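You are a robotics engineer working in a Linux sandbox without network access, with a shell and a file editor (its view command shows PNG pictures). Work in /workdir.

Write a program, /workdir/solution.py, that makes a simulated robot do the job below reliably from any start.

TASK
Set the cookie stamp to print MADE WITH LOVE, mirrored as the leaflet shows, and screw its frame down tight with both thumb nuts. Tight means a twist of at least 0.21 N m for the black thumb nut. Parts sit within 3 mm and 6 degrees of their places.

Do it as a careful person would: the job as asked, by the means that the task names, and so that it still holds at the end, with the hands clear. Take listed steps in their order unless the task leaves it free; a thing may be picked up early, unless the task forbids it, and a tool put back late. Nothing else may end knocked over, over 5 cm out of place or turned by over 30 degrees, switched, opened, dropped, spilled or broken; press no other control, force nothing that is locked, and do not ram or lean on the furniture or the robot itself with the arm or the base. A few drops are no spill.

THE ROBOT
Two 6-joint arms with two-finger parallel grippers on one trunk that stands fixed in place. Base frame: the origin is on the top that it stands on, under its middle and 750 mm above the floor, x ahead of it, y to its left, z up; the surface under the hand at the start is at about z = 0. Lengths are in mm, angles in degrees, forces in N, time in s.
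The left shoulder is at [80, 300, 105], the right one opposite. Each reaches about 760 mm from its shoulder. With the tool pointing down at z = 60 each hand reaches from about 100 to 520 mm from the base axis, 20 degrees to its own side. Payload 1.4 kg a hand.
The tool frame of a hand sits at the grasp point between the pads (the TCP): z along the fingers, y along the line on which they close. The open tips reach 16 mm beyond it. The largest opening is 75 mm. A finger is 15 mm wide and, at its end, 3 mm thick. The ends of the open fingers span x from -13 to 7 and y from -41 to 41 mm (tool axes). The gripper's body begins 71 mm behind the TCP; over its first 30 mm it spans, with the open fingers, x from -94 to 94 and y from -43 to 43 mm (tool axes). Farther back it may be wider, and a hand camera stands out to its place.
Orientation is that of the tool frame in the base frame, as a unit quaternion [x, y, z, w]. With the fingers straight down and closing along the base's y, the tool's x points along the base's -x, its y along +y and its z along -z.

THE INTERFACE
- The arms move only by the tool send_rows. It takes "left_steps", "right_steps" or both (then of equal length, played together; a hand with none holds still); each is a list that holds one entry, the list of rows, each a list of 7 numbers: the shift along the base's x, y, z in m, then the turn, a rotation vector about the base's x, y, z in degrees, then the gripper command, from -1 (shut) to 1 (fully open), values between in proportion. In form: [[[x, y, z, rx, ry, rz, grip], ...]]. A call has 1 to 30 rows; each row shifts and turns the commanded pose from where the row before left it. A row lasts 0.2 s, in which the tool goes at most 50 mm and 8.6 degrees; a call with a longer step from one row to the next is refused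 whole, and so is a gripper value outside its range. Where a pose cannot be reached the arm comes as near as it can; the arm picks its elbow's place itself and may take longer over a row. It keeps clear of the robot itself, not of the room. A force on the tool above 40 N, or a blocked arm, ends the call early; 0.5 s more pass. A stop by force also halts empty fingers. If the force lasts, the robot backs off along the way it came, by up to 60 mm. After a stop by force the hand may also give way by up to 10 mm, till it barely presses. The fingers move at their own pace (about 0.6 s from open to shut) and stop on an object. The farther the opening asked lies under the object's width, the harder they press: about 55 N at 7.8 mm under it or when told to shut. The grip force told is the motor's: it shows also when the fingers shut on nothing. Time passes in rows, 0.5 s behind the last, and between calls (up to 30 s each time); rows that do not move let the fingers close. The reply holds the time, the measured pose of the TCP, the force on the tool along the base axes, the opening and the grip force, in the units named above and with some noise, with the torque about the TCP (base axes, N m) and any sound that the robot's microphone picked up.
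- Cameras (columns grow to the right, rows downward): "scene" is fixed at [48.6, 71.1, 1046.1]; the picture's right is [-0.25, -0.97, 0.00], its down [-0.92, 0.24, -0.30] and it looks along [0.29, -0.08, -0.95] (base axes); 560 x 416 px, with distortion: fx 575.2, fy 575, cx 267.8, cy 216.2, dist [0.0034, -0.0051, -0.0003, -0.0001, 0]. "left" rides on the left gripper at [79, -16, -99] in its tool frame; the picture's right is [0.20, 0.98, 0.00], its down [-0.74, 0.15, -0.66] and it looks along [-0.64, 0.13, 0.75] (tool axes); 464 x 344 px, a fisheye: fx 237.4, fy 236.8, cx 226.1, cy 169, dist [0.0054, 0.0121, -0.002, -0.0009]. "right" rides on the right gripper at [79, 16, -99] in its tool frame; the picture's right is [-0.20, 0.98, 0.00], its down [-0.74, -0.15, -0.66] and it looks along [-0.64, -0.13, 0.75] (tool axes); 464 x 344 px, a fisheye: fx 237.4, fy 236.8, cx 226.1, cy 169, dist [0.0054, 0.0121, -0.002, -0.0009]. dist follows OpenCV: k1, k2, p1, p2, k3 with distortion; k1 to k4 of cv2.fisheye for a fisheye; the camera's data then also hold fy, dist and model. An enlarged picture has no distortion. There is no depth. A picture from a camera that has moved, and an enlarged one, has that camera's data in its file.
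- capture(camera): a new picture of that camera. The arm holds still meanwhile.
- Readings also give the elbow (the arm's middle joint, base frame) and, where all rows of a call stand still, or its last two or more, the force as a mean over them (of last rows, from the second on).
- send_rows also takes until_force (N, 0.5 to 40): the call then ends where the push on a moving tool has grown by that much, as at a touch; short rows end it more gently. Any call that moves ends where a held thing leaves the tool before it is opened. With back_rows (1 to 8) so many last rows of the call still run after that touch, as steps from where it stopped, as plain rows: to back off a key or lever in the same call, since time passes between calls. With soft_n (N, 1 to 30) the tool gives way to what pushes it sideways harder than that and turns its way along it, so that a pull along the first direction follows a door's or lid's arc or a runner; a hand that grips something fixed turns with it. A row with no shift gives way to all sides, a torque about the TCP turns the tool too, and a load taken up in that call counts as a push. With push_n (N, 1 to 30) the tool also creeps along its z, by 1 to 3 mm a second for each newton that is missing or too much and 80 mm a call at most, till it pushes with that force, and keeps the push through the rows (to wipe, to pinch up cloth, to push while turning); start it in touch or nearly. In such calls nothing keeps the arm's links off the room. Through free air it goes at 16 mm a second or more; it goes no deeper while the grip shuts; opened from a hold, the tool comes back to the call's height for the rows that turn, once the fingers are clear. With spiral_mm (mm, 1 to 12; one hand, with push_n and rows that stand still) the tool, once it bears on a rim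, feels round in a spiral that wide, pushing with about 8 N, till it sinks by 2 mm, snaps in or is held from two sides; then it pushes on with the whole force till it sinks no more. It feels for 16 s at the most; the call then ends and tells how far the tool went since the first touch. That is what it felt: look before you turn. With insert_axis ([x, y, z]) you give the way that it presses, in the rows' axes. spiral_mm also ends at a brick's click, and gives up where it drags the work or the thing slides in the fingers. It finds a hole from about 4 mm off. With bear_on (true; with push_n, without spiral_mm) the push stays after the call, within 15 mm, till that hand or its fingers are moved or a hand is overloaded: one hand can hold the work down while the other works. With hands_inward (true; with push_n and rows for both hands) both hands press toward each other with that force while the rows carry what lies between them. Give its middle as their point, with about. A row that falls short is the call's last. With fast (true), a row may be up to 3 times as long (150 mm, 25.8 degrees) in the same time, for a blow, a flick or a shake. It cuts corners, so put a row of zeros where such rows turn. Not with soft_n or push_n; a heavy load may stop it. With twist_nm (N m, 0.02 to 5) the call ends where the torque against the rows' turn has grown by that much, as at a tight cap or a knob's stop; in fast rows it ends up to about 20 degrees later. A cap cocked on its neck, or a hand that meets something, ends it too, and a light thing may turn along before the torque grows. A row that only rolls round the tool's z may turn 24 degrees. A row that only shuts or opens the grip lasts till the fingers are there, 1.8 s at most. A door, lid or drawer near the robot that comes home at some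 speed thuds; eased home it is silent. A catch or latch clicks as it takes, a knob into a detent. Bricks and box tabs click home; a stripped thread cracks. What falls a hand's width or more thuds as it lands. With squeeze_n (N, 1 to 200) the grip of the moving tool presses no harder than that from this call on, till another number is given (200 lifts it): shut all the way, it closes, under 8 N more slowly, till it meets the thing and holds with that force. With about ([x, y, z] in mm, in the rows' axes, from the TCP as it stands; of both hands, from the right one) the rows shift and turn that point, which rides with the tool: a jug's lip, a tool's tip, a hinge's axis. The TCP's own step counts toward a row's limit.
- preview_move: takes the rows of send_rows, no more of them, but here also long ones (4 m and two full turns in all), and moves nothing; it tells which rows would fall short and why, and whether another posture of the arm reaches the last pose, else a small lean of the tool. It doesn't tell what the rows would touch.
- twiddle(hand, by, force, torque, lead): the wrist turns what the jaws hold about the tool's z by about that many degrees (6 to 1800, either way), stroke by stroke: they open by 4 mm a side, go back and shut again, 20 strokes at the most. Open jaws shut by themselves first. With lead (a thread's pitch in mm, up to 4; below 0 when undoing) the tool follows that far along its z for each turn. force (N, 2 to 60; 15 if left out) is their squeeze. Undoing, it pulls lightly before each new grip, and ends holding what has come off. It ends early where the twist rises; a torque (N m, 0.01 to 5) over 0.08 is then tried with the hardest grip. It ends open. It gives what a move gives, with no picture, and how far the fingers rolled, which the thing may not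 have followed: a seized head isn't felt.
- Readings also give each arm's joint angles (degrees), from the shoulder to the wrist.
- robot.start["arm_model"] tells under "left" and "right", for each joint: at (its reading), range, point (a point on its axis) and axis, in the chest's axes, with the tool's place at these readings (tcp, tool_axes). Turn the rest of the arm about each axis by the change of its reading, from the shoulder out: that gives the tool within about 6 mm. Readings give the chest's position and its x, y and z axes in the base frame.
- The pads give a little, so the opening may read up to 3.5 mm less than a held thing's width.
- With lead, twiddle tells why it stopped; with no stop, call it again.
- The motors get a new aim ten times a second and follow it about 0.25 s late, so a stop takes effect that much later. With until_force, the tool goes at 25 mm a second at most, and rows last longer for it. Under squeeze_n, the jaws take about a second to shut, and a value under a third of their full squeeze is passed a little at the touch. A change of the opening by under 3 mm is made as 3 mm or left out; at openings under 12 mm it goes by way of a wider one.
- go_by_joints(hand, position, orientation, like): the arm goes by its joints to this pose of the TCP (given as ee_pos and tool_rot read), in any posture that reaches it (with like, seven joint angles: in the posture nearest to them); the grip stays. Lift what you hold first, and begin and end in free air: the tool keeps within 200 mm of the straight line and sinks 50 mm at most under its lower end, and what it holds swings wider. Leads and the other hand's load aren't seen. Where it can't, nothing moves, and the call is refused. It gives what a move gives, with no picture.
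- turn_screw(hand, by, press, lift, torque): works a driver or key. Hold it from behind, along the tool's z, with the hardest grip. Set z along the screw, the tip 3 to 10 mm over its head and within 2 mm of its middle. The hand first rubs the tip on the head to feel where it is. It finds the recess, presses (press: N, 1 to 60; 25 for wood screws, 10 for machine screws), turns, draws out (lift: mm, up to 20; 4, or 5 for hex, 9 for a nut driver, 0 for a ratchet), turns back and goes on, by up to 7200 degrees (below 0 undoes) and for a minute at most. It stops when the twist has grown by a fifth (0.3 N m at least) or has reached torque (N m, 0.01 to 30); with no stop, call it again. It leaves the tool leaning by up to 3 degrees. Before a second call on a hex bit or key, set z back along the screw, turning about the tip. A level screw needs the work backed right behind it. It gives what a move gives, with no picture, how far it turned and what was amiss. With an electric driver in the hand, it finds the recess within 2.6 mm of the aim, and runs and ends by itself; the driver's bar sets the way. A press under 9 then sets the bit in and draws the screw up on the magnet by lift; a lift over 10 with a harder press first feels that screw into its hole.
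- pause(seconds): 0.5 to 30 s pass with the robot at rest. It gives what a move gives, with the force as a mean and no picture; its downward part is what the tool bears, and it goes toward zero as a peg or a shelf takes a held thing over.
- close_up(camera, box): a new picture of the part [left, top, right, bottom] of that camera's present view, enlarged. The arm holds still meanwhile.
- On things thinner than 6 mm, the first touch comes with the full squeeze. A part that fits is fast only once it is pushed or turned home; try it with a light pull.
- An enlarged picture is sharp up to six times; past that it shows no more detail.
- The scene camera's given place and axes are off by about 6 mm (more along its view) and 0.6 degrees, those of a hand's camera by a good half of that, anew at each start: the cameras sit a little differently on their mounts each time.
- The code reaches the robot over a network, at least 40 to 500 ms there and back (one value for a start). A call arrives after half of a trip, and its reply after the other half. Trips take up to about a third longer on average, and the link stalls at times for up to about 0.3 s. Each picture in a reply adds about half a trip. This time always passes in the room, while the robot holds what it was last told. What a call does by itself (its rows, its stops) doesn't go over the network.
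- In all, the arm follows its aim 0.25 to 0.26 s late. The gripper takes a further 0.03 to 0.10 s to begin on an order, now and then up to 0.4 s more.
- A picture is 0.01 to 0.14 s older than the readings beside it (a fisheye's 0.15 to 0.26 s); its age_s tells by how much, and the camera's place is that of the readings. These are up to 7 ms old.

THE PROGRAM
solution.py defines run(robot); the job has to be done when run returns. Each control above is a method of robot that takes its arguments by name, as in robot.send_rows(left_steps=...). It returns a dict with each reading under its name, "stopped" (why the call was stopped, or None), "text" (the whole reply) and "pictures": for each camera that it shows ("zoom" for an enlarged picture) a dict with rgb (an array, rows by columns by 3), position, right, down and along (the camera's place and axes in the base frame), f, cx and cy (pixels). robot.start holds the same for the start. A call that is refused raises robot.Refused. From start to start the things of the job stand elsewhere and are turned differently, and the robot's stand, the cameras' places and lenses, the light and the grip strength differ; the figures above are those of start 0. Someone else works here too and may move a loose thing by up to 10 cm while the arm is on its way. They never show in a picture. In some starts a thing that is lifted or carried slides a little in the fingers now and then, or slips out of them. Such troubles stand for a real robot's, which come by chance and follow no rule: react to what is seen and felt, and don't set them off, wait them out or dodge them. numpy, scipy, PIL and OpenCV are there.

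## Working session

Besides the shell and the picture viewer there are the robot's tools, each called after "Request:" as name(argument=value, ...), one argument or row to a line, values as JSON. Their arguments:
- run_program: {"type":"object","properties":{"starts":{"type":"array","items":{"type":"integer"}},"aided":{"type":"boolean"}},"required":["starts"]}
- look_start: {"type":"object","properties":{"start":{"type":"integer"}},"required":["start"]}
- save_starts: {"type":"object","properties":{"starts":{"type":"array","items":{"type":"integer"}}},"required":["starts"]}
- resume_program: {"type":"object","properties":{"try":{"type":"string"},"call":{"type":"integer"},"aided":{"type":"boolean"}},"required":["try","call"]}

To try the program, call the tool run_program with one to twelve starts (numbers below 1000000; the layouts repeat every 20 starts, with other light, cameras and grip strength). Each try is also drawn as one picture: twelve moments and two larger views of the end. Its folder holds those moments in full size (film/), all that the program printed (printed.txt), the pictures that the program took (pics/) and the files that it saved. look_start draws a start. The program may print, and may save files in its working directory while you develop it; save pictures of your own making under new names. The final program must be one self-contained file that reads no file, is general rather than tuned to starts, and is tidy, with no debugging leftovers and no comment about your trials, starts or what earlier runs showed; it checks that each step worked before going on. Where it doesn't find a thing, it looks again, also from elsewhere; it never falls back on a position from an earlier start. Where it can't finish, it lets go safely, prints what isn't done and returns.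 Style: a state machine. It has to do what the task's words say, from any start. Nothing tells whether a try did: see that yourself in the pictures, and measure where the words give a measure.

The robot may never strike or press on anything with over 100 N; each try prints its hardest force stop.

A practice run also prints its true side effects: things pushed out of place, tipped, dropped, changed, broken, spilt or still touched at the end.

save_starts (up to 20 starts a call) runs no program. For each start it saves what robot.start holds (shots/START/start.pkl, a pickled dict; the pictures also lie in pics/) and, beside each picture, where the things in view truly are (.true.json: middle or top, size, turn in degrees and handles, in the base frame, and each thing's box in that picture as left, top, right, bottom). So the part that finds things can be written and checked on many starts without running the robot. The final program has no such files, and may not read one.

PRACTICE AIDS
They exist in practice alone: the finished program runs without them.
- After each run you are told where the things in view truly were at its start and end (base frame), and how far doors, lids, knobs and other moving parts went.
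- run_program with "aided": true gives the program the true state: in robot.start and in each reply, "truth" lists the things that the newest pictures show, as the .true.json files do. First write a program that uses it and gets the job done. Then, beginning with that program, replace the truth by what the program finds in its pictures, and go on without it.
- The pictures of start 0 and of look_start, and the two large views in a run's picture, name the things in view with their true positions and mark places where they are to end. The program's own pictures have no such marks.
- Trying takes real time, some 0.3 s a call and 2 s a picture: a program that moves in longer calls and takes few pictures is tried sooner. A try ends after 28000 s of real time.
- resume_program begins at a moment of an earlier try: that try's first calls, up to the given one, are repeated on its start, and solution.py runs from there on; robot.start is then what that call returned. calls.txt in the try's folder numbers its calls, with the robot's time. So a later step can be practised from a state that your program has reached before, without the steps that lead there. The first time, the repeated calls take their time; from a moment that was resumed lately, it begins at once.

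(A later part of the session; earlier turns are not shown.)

```bash
cd /workdir && cat src/65_finding.py src/70_cell.py src/75_planning.py
```

```text
# ----------------------------------------------------------------------------------------------
# Finding things in pictures
# ----------------------------------------------------------------------------------------------

BLOCK, FRAME, NUT, LEAFLET = Block(), Frame(), Nut(), Leaflet()
TILES = {letter: Tile(letter) for letter in [None, *Tile.STROKES]}


@dataclass(eq=False)
class Thing:
    shape: object
    pose: np.ndarray

    @property
    def hulls(self):
        return [apply(self.pose, solid) for solid in self.shape.solids]

    @property
    def points(self):
        return np.vstack(self.hulls)

    @property
    def middle(self):
        return (self.points.min(axis=0) + self.points.max(axis=0)) / 2

    def surroundings(self, margin):
        return self.middle + prism(rectangle(1, 1), -1, 1) * (np.ptp(self.points, axis=0) / 2 + margin)


def resting(shape, axes, point):
    """The pose with these axes in which a shape stands on that point."""
    thing = Thing(shape, pose(axes[:3, :3]))
    return pose(axes[:3, :3], np.asarray(point) - [*thing.middle[:2], thing.points[:, 2].min()])


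def lying_at(view, pixel, block):
    """Where a small thing lies that shows at this pixel, on the block or the table. None if that is too far off."""
    point = view.on_level(pixel, Block.HEIGHT + 12)
    if np.any(np.abs(apply(inv(block), point)[:2]) > Block.OUTLINE[2]):
        point = view.on_level(pixel, 14)
    steep = view.eye[2] - point[2] > 0.45 * norm(view.eye - point)
    return point if steep and 100 < point[0] < 640 and abs(point[1]) < 620 else None


def pink_patches(view, block, least=70):
    """Points in the pink patches of at least so many square mm that no known thing explains."""
    square = np.ones((3, 3), np.uint8)
    mask = cv2.morphologyEx((view.share(PINK) > 0.2).astype(np.uint8), cv2.MORPH_CLOSE, square)
    mask = cv2.morphologyEx(mask * ~view.blocked(4.0), cv2.MORPH_OPEN, square)
    _, _, stats, middles = cv2.connectedComponentsWithStats(mask)
    for size, middle in zip(stats[1:, cv2.CC_STAT_AREA], middles[1:]):
        point = lying_at(view, middle, block)
        if point is not None and least < size / view.scale(point) ** 2 < 4000:
            yield point


def black_patches(view, block):
    """Contrast and place of each patch of a nut's size that is darker than nearly all around it."""
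    step, half, centre = 2.0, 280, view.on_level(view.middle, 15)
    view = view.masked([apply(block, prism(pocket, 0)) for pocket in Block.FIGURE[:-1]])
    plan, known = view.from_above(np.log(view.rgb + 10), centre, half, step)
    brightness = np.where(known, plan.max(axis=2), 50).astype(np.float32)
    core = cv2.dilate(cv2.blur(brightness + np.ptp(plan, axis=2) / 2, (3, 3)), disc(3))
    ring = np.round(circle(26 / step, corners=10)).astype(int)
    around = np.sort([np.roll(cv2.blur(brightness, (3, 3)), offset, (0, 1)) for offset in ring], axis=0)
    contrast = np.where(around[4] < 9, around[1] - core, 0).astype(np.float32)
    for v, u in np.argwhere((contrast == cv2.dilate(contrast, disc(6))) & (contrast > 0.1)):
        point = lying_at(view, view.project(centre + [u * step - half, v * step - half, 0]), block)
        if point is not None:
            yield contrast[v, u] * (view.eye - point)[2] / norm(view.eye - point), point


def find_flat(views, shape, figure, centre, half, depth=0.0):
    """Fits a level shape whose figure lies at the height of centre, so far above its origin."""
    guesses = [shift(0, 0, -depth) @ guess for guess in search_flat(views, figure, np.array(centre, float), half)]
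    return best_fit(views, shape, guesses, [15, 15, 1, 0.3, 0.3, 5], (8, 5, 3, 2))


def find_leaflet(views):
    """The leaflet is the large sheet that is whiter than what lies around its outline."""
    axes = turn(0, Leaflet.LEAN, 0)
    places = np.array([[x, y, 0] for x in range(420, 620, 4) for y in range(-250, 201, 10)], float)

    def border(grow):
        half = Leaflet.HALF_WIDTH + grow
        return apply(axes, [[0, y, -grow] for y in range(-200, 201, 16)]
                     + [[0, y, z] for y in (-half, half) for z in range(15, 200, 20)])

    score = 0
    for view in views:
        whiteness, clear = np.log(view.rgb.min(axis=2) + 20), (~view.blocked(2.0)).astype(np.float32)
        inner, outer = (view.project(places[:, None] + border(grow)) for grow in (-6, 6))
        seen = view.contains(inner) * view.contains(outer) * view.sample(clear, inner) * view.sample(clear, outer)
        score = score + (seen * np.clip(view.sample(whiteness, inner) - view.sample(whiteness, outer), -0.2, 0.2)).sum(axis=1)
    return fit_shape(views, LEAFLET, shift(*places[score.argmax()]) @ axes, [8, 10, 0.5, 0.3, 1, 2], (8, 5, 3))


def tile_guesses(view, point):
    """For each way to rest, the poses near a point in which a tile covers the most pink."""
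    step, half, radius = 0.8, 44, 28
    pink, known = view.from_above(np.clip((view.share(PINK) - 0.08) / 0.25, 0, 1), point, half, step)
    votes = (2 * cv2.morphologyEx(pink, cv2.MORPH_CLOSE, np.ones((7, 7), np.uint8)) - 1) * known
    ray = (point - view.eye) / (point - view.eye)[2]
    for rest, period in ((0, 180), (1, 360), (3, 360), (5, 180)):
        found = []
        for yaw in range(0, period, 15):
            place = resting(TILES[None], spin(yaw) @ Tile.RESTS[rest], point - [0, 0, 12])
            stencil = np.zeros((2 * radius + 1, 2 * radius + 1), np.float32)
            for solid in (Tile.FOOT, Tile.HEAD):
                offsets = apply(place, solid) - point
                corners = np.round((offsets - ray * offsets[:, 2:])[:, :2] / step + radius).astype(np.int32)
                cv2.fillConvexPoly(stencil, cv2.convexHull(corners), 1)
            stencil = 1.5 * stencil - 0.5 * cv2.dilate(stencil, np.ones((5, 5), np.uint8))
            _, score, _, corner = cv2.minMaxLoc(cv2.matchTemplate(votes, stencil, cv2.TM_CCORR))
            found.append((score, shift(*(np.array(corner) + radius) * step - half, 0) @ place))
        yield [place for _, place in sorted(found, key=lambda item: -item[0])[:period // 60]]


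def read_letter(view, place):
    """The upright tile whose letter matches the picture, or None if none does so clearly."""
    zone = (paint(view, [(Tile.FACE, 1)], place)[0] > 0) & ~view.blocked()
    if zone.sum() < 150:
        return None
    shades = np.array([0, 0, 0, 0, 0, 0.45, 1], np.float32)
    matches = []
    for letter in Tile.STROKES:
        for yaw in range(0, TILES[letter].SYMMETRY, 180):
            tile = Thing(TILES[letter], place @ spin(yaw))
            labels = paint(view, tile.shape.parts(apply(inv(tile.pose), view.eye)), tile.pose)[0]
            drawn, seen = (image[zone & (labels > 0)] for image in (cv2.GaussianBlur(shades[labels], (0, 0), 1.2), view.rgb[..., 1]))
            matches.append((np.mean((drawn - drawn.mean()) * seen) / (drawn.std() * seen.std() + 1e-6), tile))
    (second, _), (first, tile) = sorted(matches, key=lambda item: item[0])[-2:]
    return tile if first > 0.8 and first - second > 0.04 else None


def find_upright_tile(view, point):
    fit = best_fit([view], TILES[None], next(tile_guesses(view, point)), [6, 6, 4, 1.5, 1.5, 12], COARSE, 0.9)
    tile = read_letter(view, fit.pose) if fit.support > 0.6 else None
    if tile:
        tile.pose = fit_shape([view], tile.shape, tile.pose, [3, 3, 3, 1.5, 1.5, 5], FINE).pose
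    return tile


def agreed_fit(views, shape, guess, sigma):
    """The fit to several pictures, and how it holds up in each of them though their cameras be a little off."""
    joint = fit_shape(views, shape, guess, sigma, COARSE[1:5])
    joint.support = np.mean([fit_shape([view], shape, joint.pose, [2, 2, 1, 1, 1, 1], FINE).support for view in views])
    return joint


def find_toppled_tile(views, point):
    sigma = [6, 6, 4, 6, 6, 12]
    rough = [fit_shape(views[:1], TILES[None], guess, sigma, COARSE) for group in tile_guesses(views[0], point) for guess in group]
    return max((agreed_fit(views, TILES[None], fit.pose, sigma) for fit in rough), key=lambda fit: fit.support)


def dark_middle(view, point):
    """The pixel in the middle of the patch of a nut's size that holds the most black and brass."""
    scale, clear = view.scale(point), ~view.blocked(2.0)
    brightness = np.log(view.rgb.max(axis=2) + 10)
    darkest, around = np.percentile(brightness[clear], (3, 40))
    darkness = np.clip((around - brightness) / max(around - darkest, 0.2) - 0.3 + (view.share(WOOD) > 0.3), -0.1, 0.4) * clear
    cover = cv2.filter2D(darkness.astype(np.float32), -1, disc(round(13 * scale)), borderType=cv2.BORDER_CONSTANT)
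    return cv2.minMaxLoc(cover)[3]


def crossing(views, pixels, near):
    """The point nearest to the rays through these pixels."""
    across = [np.eye(3) - np.outer(view.ray(pixel), view.ray(pixel)) for view, pixel in zip(views, pixels)]
    pull = np.eye(3) / 500
    return np.linalg.solve(sum(across) + pull, sum(part @ view.eye for part, view in zip(across, views)) + pull @ near)


def less_brass(views, fit):
    """The fit of a nut, with less support for whatever is yellow where its black knob should be."""
    for view in views:
        labels = paint(view, NUT.parts(apply(inv(fit.pose), view.eye)), fit.pose)[0]
        knob = np.isin(labels, (1, 2)) & ~view.blocked()
        fit.support -= np.sum(view.share(WOOD)[knob] > 0.24) / (knob.sum() + 1) / len(views)
    return fit


def find_nut(views, point):
    """A nut lies flat or upside down, leans on an edge or stands on its rim."""
    pixels = [dark_middle(view, point) for view in views]
    axes = [np.eye(4), turn(180, 0, 0)] + [spin(yaw) @ turn(0, lean, 0) for lean in (40, 90) for yaw in range(0, 360, 40)]
    sigma, fits = [5, 5, 5, 12, 12, 12], []
    for middle in (crossing(views, pixels, point), views[0].on_level(pixels[0], 10), views[0].on_level(pixels[0], 19)):
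        guesses = [shift(*middle) @ each @ shift(0, 0, Nut.KNOB / 2) for each in axes]
        rough = [less_brass(views, fit_shape(views, NUT, guess, sigma, (4, 3, 2, 1.5))) for guess in guesses]
        fits += [less_brass(views, agreed_fit(views, NUT, fit.pose @ spin(yaw), sigma))
                 for fit in sorted(rough, key=lambda fit: -fit.support)[:4] for yaw in (0, 20, -20)]
        if any(fit.support > 0.8 for fit in fits):
            break
    return max(fits, key=lambda fit: fit.support)


# ----------------------------------------------------------------------------------------------
# The workplace: both arms, and what is known of the things on the table
# ----------------------------------------------------------------------------------------------


class Workplace:
    TABLE = (np.eye(4), prism(rectangle(900, 900), -50, 0))
    TRUNK = (np.eye(4), prism(rectangle(45, 45), 0, 900))
    NEAREST_LEAFLET = (shift(470, 0, 0) @ turn(0, Leaflet.LEAN, 0), prism(rectangle(40, 900, 40, 0), 0, Leaflet.LENGTH))

    def __init__(self, robot):
        self.left, self.right = self.arms = [Arm(robot, side) for side in ("left", "right")]
        self.arm = None  # the one at work; the other is parked
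        self.things = []
        self.doubted = []  # points at which an unknown thing seemed to lie
        self.tried = Counter()  # how often an arm has used a grasp since a part last went in
        self.body = [(shift(*arm.chain.foot, 0), prism(rectangle(45, 45), 0, 190)) for arm in self.arms] + [self.TRUNK]
        self.carried = self.held = self.grasp = None  # the thing in the hand, its pose there, and the grasp

    def every(self, kind):
        return [thing for thing in self.things if thing.shape is kind or type(thing.shape) is kind]

    def one(self, kind):
        return next(iter(self.every(kind)), None)

    @property
    def block(self):
        return self.one(BLOCK)

    def on_block(self, thing):
        x, y, z = apply(inv(self.block.pose), thing.middle)
        return thing not in (self.block, self.carried) and abs(x) < 110 and abs(y) < 62.5 and z > -5

    def take(self, thing, grasp, held):
        self.carried, self.grasp, self.held = thing, grasp, held
        self.arm.load = apply(held, np.vstack(thing.shape.solids)) if thing else np.zeros((0, 3))

    def forget(self, thing):
        self.things = [other for other in self.things if other is not thing]

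    def move_block(self, place):
        change = place @ inv(self.block.pose)
        for thing in [self.block, *filter(self.on_block, self.things)]:
            thing.pose = change @ thing.pose

    def obstacles(self, *apart_from):
        return Obstacles([self.TABLE, *self.body] + [(thing.pose, solid) for thing in self.things
                                                     if thing not in apart_from for solid in thing.shape.solids])

    @property
    def tall(self):
        leaflet = self.one(LEAFLET)
        return Obstacles([(leaflet.pose, Leaflet.solids[0]) if leaflet else self.NEAREST_LEAFLET, *self.body])

    # Going places

    def park(self, arm):
        arm.travel(np.array([20 if arm is self.left else -20, -90, 80, 85, 0, 0.0]), self.tall)

    def use(self, arm):
        if arm is not self.arm:
            self.park(self.right if arm is self.left else self.left)
            self.arm = arm
        return arm

    def nearer_arm(self, point):
        if self.carried:
            return self.arm
        return min(self.arms, key=lambda arm: norm(point[:2] - arm.chain.foot) - 60 * (arm is self.arm))

    def visit(self, point, distances, slants=(15,), unlike=()):
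        """Brings a camera to see a point: from above, or from as far as can be from some views."""
        arm = self.use(self.nearer_arm(point))

        def merit(angles):
            eye = (arm.tool_at(angles) @ arm.mount)[:3, 3]
            sight = (eye - point) / norm(eye - point)
            novelty = min((norm(sight - (view.eye - point) / norm(view.eye - point)) for view in unlike), default=0)
            return sight[2] + novelty - norm(eye - point) / 600 - np.abs(angles - arm.angles).max() / 1500

        for target in np.linspace(point, [300, arm.chain.foot[1] / 2, 0], 8):
            choices = [angles for slant in slants for angles in arm.viewpoints(target, distances, self.tall, slant)]
            if choices:
                return arm.travel(max(choices, key=merit), self.tall)
        raise Mishap(f"no camera gets a view of {np.round(point)}")

    # Looking

    def look(self, points=None):
        if self.carried:
            self.carried.pose = self.arm.tool @ self.held
        return self.arm.look(points)

    def unexplained(self, view):
        """The view with all known parts masked."""
        return view.masked([hull for thing in self.things if not isinstance(thing.shape, (Slab, Leaflet, Block))
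                            for hull in thing.hulls])

    def screened(self, view, points, *apart_from):
        """The view with the known things masked that may stand between the camera and some points."""
        hulls, level = [], (points[:, 2].min() + points[:, 2].max()) / 2
        for thing in (thing for thing in self.things if thing not in apart_from):
            local = apply(inv(thing.pose), np.vstack([points, view.eye]))
            for solid, hull in zip(thing.shape.solids, thing.hulls):
                beside = np.maximum(local.min(axis=0) - solid.max(axis=0), solid.min(axis=0) - local.max(axis=0))
                if beside.max() < -3.5 and hull[:, 2].max() > level + 2:
                    hulls.append(hull)
        return view.masked(hulls)

    def look_at(self, thing, margin):
        """An enlarged picture of a thing, and its shape as far as the block lets it show."""
        if thing is self.carried:
            thing.pose = self.arm.tool @ self.held
        sunk = isinstance(thing.shape, Tile) and self.on_block(thing)
        shape = Tile(thing.shape.letter, sunk=True) if sunk else thing.shape
        view = self.look(thing.surroundings(margin))
        return self.screened(view, Thing(shape, thing.pose).points, thing), shape

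    def measure(self, thing, stray=4.0):
        """Fits a thing that lies about where it is thought to be. Tells whether it was seen there."""
        view, shape = self.look_at(thing, 6 + 3 * stray)
        guesses = [shift(x, y, 0) @ thing.pose
                   for x, y in [(0, 0), *circle(1.2 * stray, corners=6), *circle(2.6 * stray, corners=12)]]
        freedom = [2 * stray, 2 * stray, 2.5, 2.5, 2.5, 8]
        if self.on_block(thing):
            fit = refit(view, shape, thing.pose, shape.PLAY, [shift(0, 0, 6) @ thing.pose, *guesses], freedom)
        else:
            fit = best_fit([view], shape, guesses, freedom, COARSE, 0.75)
        if fit.support < 0.5 or fit.count < 25:
            return False
        thing.pose = fit.pose
        return True

    def measure_neighbours(self, thing, before):
        """Brings the tiles around a thing that was just measured into line with it."""
        step = thing.pose[:3, 3] - before[:3, 3]
        for other in self.every(Tile):
            if other is not thing and not self.on_block(other) and apart(other.pose, thing.pose) < 75:
                other.pose = shift(*step) @ other.pose
                if apart(other.pose, thing.pose) < 42:
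                    self.measure(other, 2.0)

    def measure_block(self):
        """Fits the block to a picture of it, which takes out what the arm is off by in this posture."""
        block = self.block
        view = self.look(apply(block.pose, prism(Block.OUTLINE, -10, 0)))
        view = self.screened(view, block.points, block)
        level = shift(*block.pose[:2, 3], Block.HEIGHT) @ spin(yaw_of(block.pose))
        fit = best_fit([view], BLOCK, [block.pose, level], [4, 4, 2, 0.5, 0.5, 2], COARSE, 0.8, prior=level)
        if fit.support < 0.6:
            raise Mishap("the block is not where it was")
        self.move_block(fit.pose)

    def measure_held(self):
        """Fits the thing in the hand. It may sink between the pads, but hardly shifts or turns otherwise."""
        thing, tool = self.carried, self.arm.tool
        view, shape = self.look_at(thing, 10)
        pads = shift(*apply(tool, [0, 0, Fingers.TIP - 4])) @ spin(bearing(tool[:3, 1]) - 90)
        sunk = [shift(0, 0, -depth) @ thing.pose for depth in (0, 3.5, 7)]
        fit = refit(view, shape, thing.pose, [0.04, 0.05, 0.4, 0.1, 0.2, 0.1], sunk, [1.5, 0.4, 2, 1, 1.5, 1], pads)
        if fit.support < 0.35:
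            raise Mishap(f"the {thing.shape.name} is not seen in the fingers")
        self.take(thing, self.grasp, inv(tool) @ fit.pose)
        thing.pose = fit.pose

    def check_room(self, point, radius):
        """Makes sure that no tile has come to lie unnoticed where the hand is about to go down."""
        view = self.unexplained(self.look(point + prism(rectangle(radius + 15, radius + 15), 0)))
        for patch in pink_patches(view, self.block.pose, 220):
            if norm((patch - point)[:2]) < radius and all(norm(patch - other) > 15 for other in self.doubted):
                self.doubted.append(patch)
                raise Mishap("something lies where the table was free")


# ----------------------------------------------------------------------------------------------
# Choosing how to take a thing: straight to its place, or by way of a free spot on the table
# ----------------------------------------------------------------------------------------------

NEVER = math.inf
JAW_ROOM = 4.5  # mm on each side of a thing as the open fingers come down


def opening_for(grasp):
    return max(13, round(grasp.width + 2 * JAW_ROOM))


def release_lean(axes, held, most_lean=25):
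    """The turn by which a held thing still leans when it is let go so as to tip into these axes.

    The hand can't tilt far above the table. None where the thing would not tip the right way.
    """
    tool = axes @ inv(held)
    tilt = math.degrees(math.atan2(tool[2, 0], -tool[2, 2]))
    lean = np.clip(tilt, -42, 36) - tilt
    return tool[:3, 1] * lean if abs(tool[2, 1]) < 0.25 and abs(lean) < most_lean else None


class Planner:
    """Weighs the ways to bring a thing to one of some target poses. Costs are lower where it is easier."""

    def __init__(self, place, thing, targets):
        self.place, self.thing, self.targets = place, thing, targets
        self.start, self.obstacles = thing.pose, place.obstacles(thing)
        self.grasps = thing.shape.grasps
        self.insertion, self.onward, self.righting = map(cache, (self.insertion, self.onward, self.righting))

    def hand_cost(self, arm, tool, grasp, least_room=1.2):
        if tool[2, 2] > -0.7 or abs(tool[2, 1]) > 0.45:
            return NEVER
        angles = arm.angles_for(tool, least_room - 0.5)
        if angles is None:
            return NEVER
        fingers, body = hand_points(opening_for(grasp))
        room = min(self.obstacles.clearance(apply(tool, fingers)), self.obstacles.clearance(apply(tool, body)) - 8)
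        if room > least_room:
            room = min(room, self.obstacles.clearance(apply(tool, hand_points(round(grasp.width))[0])))
        if room <= least_room:
            return NEVER
        stretched = max(0.0, 12 - arm.chain.margin(angles)) + 2 * max(0.0, 38 - angles[2])
        askew = 0.2 * lean_of(tool @ DOWN) + 30 * abs(tool[2, 1])
        return 30 / room + 0.5 * stretched + askew + 5 * self.place.tried[arm, grasp]

    def insertion_at(self, arm, grasp, held):
        """Cost and target for setting the thing into its place when it is held like this."""
        choices = [(self.hand_cost(arm, target @ inv(held), grasp), target) for target in self.targets if grasp.exact]
        return min(choices, key=lambda choice: choice[0], default=(NEVER, None))

    def insertion(self, arm, grasp):
        return self.insertion_at(arm, grasp, inv(grasp.tool))[0]

    def direct(self, start):
        """Cost, arm and grasp for taking the thing from that pose straight to its place."""
        choices = [(self.insertion(arm, grasp) + self.hand_cost(arm, start @ grasp.tool, grasp), arm, grasp)
                   for arm in self.place.arms for grasp in self.grasps if self.insertion(arm, grasp) < NEVER]
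        return min(choices, key=lambda choice: choice[0], default=(NEVER, None, None))

    @cached_property
    def spots(self):
        """Some free spots on the table that both arms reach."""
        radius = np.ptp(np.vstack(self.thing.shape.solids), axis=0).max() / 2
        ring = np.vstack([prism(circle(share * radius + 18 * share), 3) for share in (0.3, 1)])
        others = Obstacles([(thing.pose, solid) for thing in self.place.things if thing is not self.thing
                            for solid in thing.shape.solids])
        grid = sorted((np.array([x, y, 0.0]) for x in range(165, 330, 25) for y in range(-260, 261, 40)),
                      key=lambda spot: norm(spot[:2] - (200, 0)))
        return list(itertools.islice((spot for spot in grid if others.clearance(spot + ring) > 8), 4))

    def lying(self, rest, spot, yaw):
        return resting(self.thing.shape, spin(yaw) @ self.thing.shape.RESTS[rest], self.spots[spot])

    def righting(self, rest):
        """The grasps with which the thing can be turned from this way of lying toward upright."""
        rests = self.thing.shape.RESTS
        return [grasp for grasp in self.grasps for axes in rests
                if axes[2, 2] > rests[rest][2, 2] + 0.5 and release_lean(axes, inv(grasp.tool)) is not None]

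    def onward(self, rest, spot, yaw):
        """What it will cost to go on once the thing is put down like this."""
        start = self.lying(rest, spot, yaw)
        if rest == 0:
            return min(self.direct(start)[0], 200) if self.targets else 0
        picks = [self.hand_cost(arm, start @ grasp.tool, grasp) for arm in self.place.arms for grasp in self.righting(rest)]
        return 300 * round(1 - start[2, 2]) + min([200, *picks])

    def put_down(self, arm, grasp, held, most_lean=25):
        """Cost, tool pose and the thing's pose afterward, for the best way to put it on a free spot."""
        best = (NEVER, None, None)
        for rest, axes in enumerate(self.thing.shape.RESTS):
            lean = release_lean(axes, held, most_lean)
            if lean is None or best[0] < 300:
                continue
            for spot, yaw in itertools.product(range(len(self.spots)), range(0, 360, 30)):
                tool = resting(self.thing.shape, spin(yaw) @ turn(*lean) @ axes, self.spots[spot]) @ inv(held)
                cost = self.hand_cost(arm, tool, grasp) + norm(lean) + spot
                if cost < best[0] and cost + self.onward(rest, spot, yaw) < best[0]:
                    best = (cost + self.onward(rest, spot, yaw), tool, self.lying(rest, spot, yaw))
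        return best

    def pick(self):
        """Cost, arm and grasp to begin with."""
        best = self.direct(self.start)
        if best[0] > 45:
            picks = sorted(((self.hand_cost(arm, self.start @ grasp.tool, grasp), arm, grasp)
                            for arm in self.place.arms for grasp in self.grasps), key=lambda choice: choice[0])
            for cost, arm, grasp in picks:
                if cost + 40 < best[0]:
                    total = cost + 20 + self.put_down(arm, grasp, inv(grasp.tool))[0]
                    best = min(best, (total, arm, grasp), key=lambda choice: choice[0])
        return best
```

```bash
cd /workdir && cat src/80_survey.py src/85_handling.py
```

```text
# ----------------------------------------------------------------------------------------------
# Surveying the table
# ----------------------------------------------------------------------------------------------

TILE_SIDE = [(300, 110), (430, 60), (430, 320), (290, 340)]
FRAME_SIDE = [(290, -110), (430, -150), (430, -380), (280, -390)]
MIDDLE = (200, 0)  # both arms reach the table around here


def overviews(place, spots, round_number=0):
    """Wide pictures of these spots; each round looks from somewhat else."""
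    views = []
    for x, y in spots:
        point = np.array([x, y, 0.0]) + heading(110 * round_number) * 45 * (round_number > 0)
        place.visit(point, (270, 310), slants=(24,))
        views.append(place.look())
    return views


def sight_block(view, like, shape=BLOCK):
    """The block's pose in one picture, turned nearest to the given one; None unless it is clear."""
    along = [like @ shift(x, 0, 0) for x in (0, -21.5, 21.5)]
    fit = best_fit([view], shape, along, [20, 20, 20, 5, 5, 5], (8, 5, 3, 1.5, 0.8, 0.5), 0.88)
    if fit.support < 0.88:
        found = [nearest_turn(guess, like, 180) for guess in search_flat([view], Block.FIGURE, like[:3, 3], 260)]
        guesses = [fit.pose @ shift(x, 0, 0) for x in (0, -21.5, 21.5)] + found
        fit = best_fit([view], shape, guesses, [20, 20, 20, 5, 5, 5], (8, 5, 3, 1.5, 0.8, 0.5), 0.88)
    return nearest_turn(fit.pose, like, 180) if fit.support > 0.8 and fit.count > 120 else None


def find_block(place, like):
    load = [apply(inv(like), hull) for thing in place.things if place.on_block(thing) for hull in thing.hulls]
    for round_number, spot in itertools.product(range(3), [like[:2, 3], (330, 60), (330, -180)]):
        view, = overviews(place, [spot], round_number)
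        found = sight_block(view.masked(place.carried.hulls if place.carried else []), like, Block(load))
        if found is not None:
            return shift(*found[:2, 3], Block.HEIGHT) @ spin(yaw_of(found))
    raise Mishap("the block is not found")


def calibrate(place):
    """Looks at the block from many postures of each arm, and at the fingertips on the way."""
    block = find_block(place, shift(330, -60, Block.HEIGHT) @ spin(-90))
    sightings, mounts = [], {}
    for arm in sorted(place.arms, key=lambda arm: arm is not place.arm):
        place.use(arm)
        tips, own = [], []
        for angles in spread_out(list(arm.viewpoints(block[:3, 3], (170, 210, 260), place.tall)), 9):
            arm.travel(angles, place.tall)
            if arm not in mounts:
                tips.append(arm.look(apply(arm.tool, FINGERTIPS)))
                tips[-1].camera, tips[-1].blockers = arm.read_mount, []
                if len(tips) > 1 and find_mount(arm, tips):
                    mounts[arm] = arm.mount.copy()
            view = arm.look(apply(block, prism(rectangle(130, 85), 0)))
            seen = sight_block(view, block)
            if seen is not None:
                own.append((arm, arm.angles + arm.play, inv(view.camera) @ seen))
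        if arm not in mounts or len(own) < 5:
            raise Mishap(f"the {arm.side} arm could not be calibrated")
        sightings += own
        block = solve_offsets(sightings, mounts, block)
    place.things = [Thing(BLOCK, nearest_turn(block, spin(-90), 180))]


def note_flat(place, fit, shape):
    """Takes a found tray, board, leaflet or frame into what is known."""
    if fit.support > 0.3 and not place.one(shape):
        place.things.append(Thing(shape, fit.pose))


def off_leaflet(place, point):
    """Whether a patch is a thing on the table rather than print on the leaflet."""
    leaflet = place.one(LEAFLET)
    through, across, _ = apply(inv(leaflet.pose), point) if leaflet else (-1, 0, 0)
    return through < 0 or abs(across) > Leaflet.HALF_WIDTH + 5


def close_view(place, point, unlike, half=26):
    place.visit(point, (170, 200, 240), slants=(15, 30) if unlike else (15,), unlike=unlike)
    return place.look(point + prism(rectangle(half, half), -14, 14))


def examine_tile(place, point):
    views = []
    for _ in range(3):
        views.append(place.unexplained(close_view(place, point, views)))
        tile = find_upright_tile(views[-1], point)
        if tile:
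            return tile
    fit = find_toppled_tile(views, point)
    if fit.support < 0.55:
        return None
    readings = [read_letter(view, fit.pose) for view in views if lean_of(fit.pose) < 45]
    return next(filter(None, readings), Thing(TILES[None], fit.pose))


def examine_nut(place, point):
    views, known = [], [hull for nut in place.every(NUT) for hull in nut.hulls]
    for half in (36, 26):
        view = close_view(place, point, views, half).masked(known)
        views.append(place.screened(view, point + prism(rectangle(12, 12), -6, 6)))
        point = views[0].on_level(dark_middle(views[0], point), point[2])
    fit = find_nut(views, point)
    return Thing(NUT, fit.pose) if fit.support > 0.65 else None


def note_small(place, thing):
    """Takes a found tile or nut into what is known, unless it is there already."""
    if thing and all(norm(thing.middle - other.middle) > 12 for other in place.every(type(thing.shape))):
        place.things.append(thing)


def find_tiles(place, views):
    """Has a close look at each pink patch in turn, the nearest first, till all are explained."""
    tried = []
    while len(tried) < 40:
        points = [point for view in views for point in pink_patches(place.unexplained(view), place.block.pose)
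                  if off_leaflet(place, point) and all(norm(point - other) > 9 for other in tried)]
        if not points:
            return
        tried.append(min(points, key=lambda point: norm(point - place.arm.tool[:3, 3])))
        note_small(place, examine_tile(place, tried[-1]))


def find_nuts(place, views):
    """Has a close look at the black patches, the clearest first, till both nuts are known."""
    patches = [patch for view in views for patch in black_patches(place.unexplained(view), place.block.pose)]
    points = [point for _, point in sorted(patches, key=lambda patch: -patch[0]) if off_leaflet(place, point)]
    if any(map(place.on_block, place.every(FRAME))):
        points[:0] = apply(place.block.pose, [(x, 0, 12) for x in (-Block.STUD_X, Block.STUD_X)])
    tried = []
    for point in points:
        nuts = [nut.middle for nut in place.every(NUT)]
        if len(nuts) < 2 and len(tried) < 8 and all(norm(point - other) > 25 for other in tried + nuts):
            tried.append(point)
            note_small(place, examine_nut(place, point))


def find_frame(place, views, centre):
    for guess in search_flat([place.unexplained(view) for view in views], Frame.FIGURE, np.r_[centre, 12.0], 330):
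        if place.one(FRAME) or guess[0, 3] > 560:
            continue
        place.visit(guess[:3, 3], (200, 240, 280))
        view = place.unexplained(place.look(Thing(FRAME, guess).surroundings(20)))
        guesses = [guess] + [other for height in (12, 38)
                             for other in search_flat([view], Frame.FIGURE, np.r_[guess[:2, 3], height], 110, 2)]
        fit = best_fit([view], FRAME, guesses, [15, 15, 10, 5, 5, 5], (6, 4, 2, 1, 0.6), 0.85)
        if fit.support > 0.68:
            note_flat(place, fit, FRAME)


def survey_tiles(place, round_number):
    """Looks for the tray, the leaflet and the tiles."""
    views = overviews(place, TILE_SIDE + [MIDDLE, *FRAME_SIDE[:2]] * (round_number > 0), round_number)
    masked = [place.unexplained(view).masked(place.block.hulls) for view in views]
    note_flat(place, find_flat(masked, TRAY, [TRAY.outline], (360, 240, TRAY.height), 330, TRAY.height), TRAY)
    tray = [hull for thing in place.every(TRAY) for hull in thing.hulls]
    note_flat(place, find_leaflet([view.masked(tray) for view in masked]), LEAFLET)
    find_tiles(place, views)


def survey_fittings(place, round_number):
    """Looks for the board, the frame and the thumb nuts."""
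    views = overviews(place, FRAME_SIDE + [MIDDLE, *TILE_SIDE[:2]] * (round_number > 0), round_number)
    masked = [place.unexplained(view).masked(place.block.hulls) for view in views]
    note_flat(place, find_flat(masked, BOARD, [BOARD.outline], (370, -330, BOARD.height), 300, BOARD.height), BOARD)
    find_frame(place, views if round_number else masked, (370, -260))
    find_nuts(place, views)


def inspect_block(place, things):
    """Measures things on the block from above, and forgets those that aren't seen from any side."""
    views = []
    while things and len(views) < 3:
        place.visit(place.block.pose[:3, 3], (200, 240), slants=(15, 30), unlike=views)
        place.measure_block()
        views.append(place.look())
        things = [thing for thing in things if not place.measure(thing, 1.5)]
    for thing in things:
        place.forget(thing)


# ----------------------------------------------------------------------------------------------
# Picking up, putting down and setting in
# ----------------------------------------------------------------------------------------------

RUN_UP = 15.0  # mm from which the hand comes down to a pose that it has to hit well


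def reach(arm, tool):
    angles = arm.angles_for(tool, -0.5)
    if angles is None:
        raise Mishap(f"the {arm.side} arm does not reach the pose")
    return angles


def hover(place, angles, rise):
    """Travels to so many mm above these angles and settles there."""
    arm = place.arm
    goal = arm.above(angles, rise)
    arm.travel(arm.above(goal, RUN_UP), place.tall)
    arm.settle(goal, RUN_UP)


def close_in(place, thing, stance):
    """Brings the open fingers around a thing, to the tool pose that stance gives for it.

    Returns the height from which they came down.
    """
    arm = place.arm
    rise = thing.points[:, 2].max() + 12 - apply(stance(), hand_points(arm.opening)[0])[:, 2].min()
    mapped = thing.pose
    for _ in range(3):
        before = thing.pose
        hover(place, reach(arm, stance()), rise)
        if place.on_block(thing):
            place.measure_block()
        if not place.measure(thing):
            place.forget(thing)
            raise Mishap(f"the {thing.shape.name} is not where it was")
        if apart(before, thing.pose) < 6:
            break
    if not place.on_block(thing):
        place.measure_neighbours(thing, mapped)
        place.check_room(stance()[:3, 3], 40)
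    if Planner(place, thing, []).hand_cost(arm, stance(), Grasp(None, arm.opening - 2 * JAW_ROOM, False), 0.5) == NEVER:
        raise Replan(f"the {thing.shape.name} needs another grasp")
    for attempt in range(5):
        arm.settle(reach(arm, stance()), rise)
        if norm(difference(arm.tool, stance())[:3]) < 1.6 + 0.4 * attempt:
            return rise
    raise Mishap(f"the fingers do not get around the {thing.shape.name}")


def pick_up(place, arm, thing, grasp):
    place.use(arm).opening = opening_for(grasp)
    place.tried[arm, grasp] += 1
    rise = close_in(place, thing, lambda: thing.pose @ grasp.tool)
    arm.grip(0, thing.shape.SQUEEZE)
    if not 0.6 * grasp.width < arm.gap < grasp.width + 4:
        gap = arm.gap
        arm.grip(opening_for(grasp))
        raise Mishap(f"the fingers closed to {gap} mm on the {thing.shape.name}")
    slip = difference(thing.pose @ grasp.tool, arm.tool) * [1, 0, 1, 0, 1, 0]
    place.take(thing, grasp, inv(grasp.tool @ displacement(slip)))
    arm.lift(rise + 8)
    place.measure_held()


def let_go(place, rise):
    arm = place.arm
    place.carried.pose = arm.tool @ place.held
    arm.grip(max(opening_for(place.grasp), round(arm.gap + 2 * JAW_ROOM)))
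    place.take(None, None, None)
    arm.lift(rise)


def put_down(place, planner):
    """Puts the carried thing on a free spot of the table and has a look at how it came to lie."""
    arm, thing = place.arm, place.carried
    cost, tool, after = planner.put_down(arm, place.grasp, place.held, most_lean=32)
    if cost == NEVER:
        raise Mishap(f"there is no way to put the {thing.shape.name} down")
    hover(place, reach(arm, tool), 26)
    place.check_room(after[:3, 3], 35)
    arm.settle(reach(arm, shift(0, 0, 4) @ tool), 22)
    arm.touch_down(place.held[:3, 3], (tool @ place.held)[2, 3] - 3)
    arm.ease()
    let_go(place, 28)
    thing.pose = after
    if lean_of(planner.start) < 30 and place.measure(thing):
        return
    place.forget(thing)
    examine = {Tile: examine_tile, Nut: examine_nut}.get(type(thing.shape))
    found = examine and examine(place, thing.middle)
    if not found:
        raise Mishap(f"the {thing.shape.name} is not where it was put")
    place.things.append(found)


def set_down_blindly(place, planner):
    """Lets the carried thing go just above a free spot, however it may sit in the fingers."""
    arm, thing = place.arm, place.carried
    spot = planner.spots[0]
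    yaws = bearing(spot[:2] - arm.chain.foot) + np.array([90, -90, 45, -45, 0])
    tools = [pinch(spot + [0, 0, 22], yaw, 0, 0) for yaw in yaws]
    hover(place, reach(arm, min(tools, key=lambda tool: planner.hand_cost(arm, tool, place.grasp))), 15)
    arm.touch_down([0, 0, Fingers.TIP], 8)
    arm.ease()
    let_go(place, 28)
    place.forget(thing)


def line_up(place, seat, entry, rise, aside):
    """Brings the carried thing over its seat, which is given in the block's axes.

    It enters so many mm above the seat. Only the shoulder has to turn from here to there, so the
    other joints, which can't make small moves, stay as they are. The camera is least sure of
    distances, so the thing is aimed so many mm aside along its view.
    """
    arm = place.arm

    def gate():
        return shift(*aside * heading(yaw_of(arm.tool)) + [0, 0, entry]) @ place.block.pose @ seat

    def entering(angles, height=0.0):
        return arm.swung(angles, place.held[:3, 3], gate()[2, 3] + height)

    hover(place, reach(arm, gate() @ inv(place.held)), rise)
    place.measure_held()
    place.measure_block()
    probes = np.vstack(place.carried.shape.solids)
    for attempt in range(7):
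        arm.settle(entering(reach(arm, gate() @ inv(place.held)), 7), RUN_UP)
        place.measure_block()
        landing = arm.tool_at(entering(arm.angles + arm.play)) @ place.held
        if norm((apply(landing, probes) - apply(gate(), probes))[:, :2], axis=1).max() < 1.0 + 0.2 * attempt:
            return
    raise Mishap(f"the {place.carried.shape.name} could not be lined up")


def set_in(place, seat):
    """Lowers the carried thing into its seat, and lets go only once it has sunk in."""
    arm, thing = place.arm, place.carried
    entry, rise, inside, home = thing.shape.WAY_IN
    for aside in (0, 1.3, -1.3, 2.4, -2.4):
        line_up(place, seat, entry, rise, aside)
        floor, origin = (place.block.pose @ seat)[2, 3], place.held[:3, 3]
        arm.touch_down(origin, floor + entry - 5)
        if any(arm.press(origin, floor + home, thing.shape.PUSH, stir) < floor + inside for stir in (False, True)):
            break
    else:
        raise Mishap(f"the {thing.shape.name} does not go in")
    let_go(place, 26)
    thing.pose = place.block.pose @ shift(0, 0, home) @ seat
    place.measure_block()
    if not place.measure(thing, 2.0):
        place.forget(thing)
        raise Mishap(f"the {thing.shape.name} is not seen in its place")


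# ----------------------------------------------------------------------------------------------
# Screwing a thumb nut down, stroke by stroke
# ----------------------------------------------------------------------------------------------


class Screwing:
    OPENING = 40
    SNUG = 0.15  # N m by which the torque grows where a light stroke ends
    TIGHT = 0.48  # N m as read, which leaves well over the 0.21 asked for after the joints' friction

    def __init__(self, place, nut):
        self.place, self.nut = place, nut
        _, self.arm, self.tilt, self.first, self.last = min(self.ranges(), key=lambda choice: choice[0], default=[None] * 5)
        if not self.arm:
            raise Mishap("no hand has room to turn the thumb nut")

    @property
    def height(self):
        """Of the nut's hub above the frame."""
        return apply(inv(self.place.block.pose), self.nut.pose[:3, 3])[2] - Frame.THICKNESS - Nut.HEIGHT

    def tool(self, yaw, tilt, sunk=0.0):
        return shift(*self.nut.pose[:3, 3]) @ pinch((0, 0, -4 - sunk), yaw, tilt, 4.5)

    def ranges(self):
        """Cost, arm, tilt, first and last yaw of each range through which a hand can turn the nut."""
        planner, wide = Planner(self.place, self.nut, []), Grasp(None, self.OPENING - 2 * JAW_ROOM, False)
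        for arm, tilt in itertools.product(self.place.arms, (0, -10, -20, 10)):
            costs = [max(planner.hand_cost(arm, self.tool(-yaw, tilt, sunk), wide, 3) for sunk in (0, self.height))
                     for yaw in range(0, 360, 10)]
            for start, span in itertools.product(range(36), (60, 120, 180)):
                stretch = np.take(costs, range(start, start + span // 10 + 2), mode="wrap")
                if stretch.max() < NEVER:
                    yield stretch.mean() + 4000 / span, arm, tilt, -10 * start - 5, -10 * start - 5 - span

    def start_yaw(self):
        """The first yaw in the range at which the fingers meet two hollows of the knob."""
        return self.first + wrap(yaw_of(self.nut.pose) - self.first + 25, 60) - 25

    def stance(self):
        return self.tool(self.start_yaw(), self.tilt)

    def take_hold(self, squeeze, by, step):
        """Grips the nut, and returns the arm's angles for turning it by so many degrees."""
        arm = self.arm
        axis = apply(inv(arm.tool), self.nut.pose[:3, 3]) * [1, 0, 1]
        arm.grip(0, squeeze)
        if abs(arm.gap - Nut.WIDTH) > 5:
            raise Mishap("the fingers missed the thumb nut")
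        centre = apply(arm.tool, axis)
        return [reach(arm, shift(*centre - [0, 0, 2]) @ spin(-angle) @ shift(*-centre) @ arm.tool)
                for angle in np.linspace(0, by, math.ceil(by / step) + 1)[1:]]

    def stroke(self):
        """Turns the nut through the whole range with a light grip. Tells whether it resisted."""
        try:
            self.arm.follow(self.take_hold(8, self.start_yaw() - self.last, 7.5), rest=1, twist_nm=self.SNUG)
        except Stopped:
            return True
        return False

    def tighten(self, weight):
        """Turns the nut on step by step, bearing down so that the block stays put. Tells whether it got tight."""
        arm = self.arm
        path = self.take_hold(200, 35, 4)
        bearing_down = arm.straining([0, 0, 0], [0, 0, -weight])
        arm.send([arm.angles + share * bearing_down for share in (0.5, 1, 1)])
        for angles in path:
            arm.send([angles + bearing_down] * 2)
            if arm.reply[f"{arm.side}_ft_torque"][2] > self.TIGHT:
                return True
        return False

    def let_go(self, start):
        """Opens the fingers, and tells by how much they have turned since that tool pose."""
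        turned = wrap(yaw_of(start) - yaw_of(self.arm.tool) - 90) + 90
        self.nut.pose = self.nut.pose @ spin(-turned)
        self.arm.ease()
        self.arm.grip(self.OPENING)
        return turned

    def go_back(self, yaw):
        """Takes the open fingers from this yaw back around the nut, and looks at it."""
        arm, place, goal = self.arm, self.place, self.start_yaw()
        arm.follow([reach(arm, self.tool(angle, self.tilt))
                    for angle in np.linspace(yaw, goal, math.ceil(abs(goal - yaw) / 7.5) + 2)[1:]], rest=1)
        place.measure_block()
        if not place.measure(self.nut, 2.0) or norm(difference(arm.tool, self.stance())[:3]) > 4:
            close_in(place, self.nut, self.stance)

    def run(self):
        self.place.use(self.arm).opening = self.OPENING
        close_in(self.place, self.nut, self.stance)
        resisted, stalls, turns = False, 0, 0.0
        while stalls < 6 and turns < (12 if self.height < 4.5 else 5):
            yaw, start, tight = self.start_yaw(), self.arm.tool, False
            if resisted and self.height < 2.5:
                tight, resisted = self.tighten(12 + 2 * stalls), False
            else:
                resisted = self.stroke()
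            turned = self.let_go(start)
            if tight:
                self.arm.lift(26)
                return
            self.go_back(yaw - turned)
            stalls, turns = stalls + resisted, turns + turned / 360
        raise Mishap("the thumb nut does not get tight")
```

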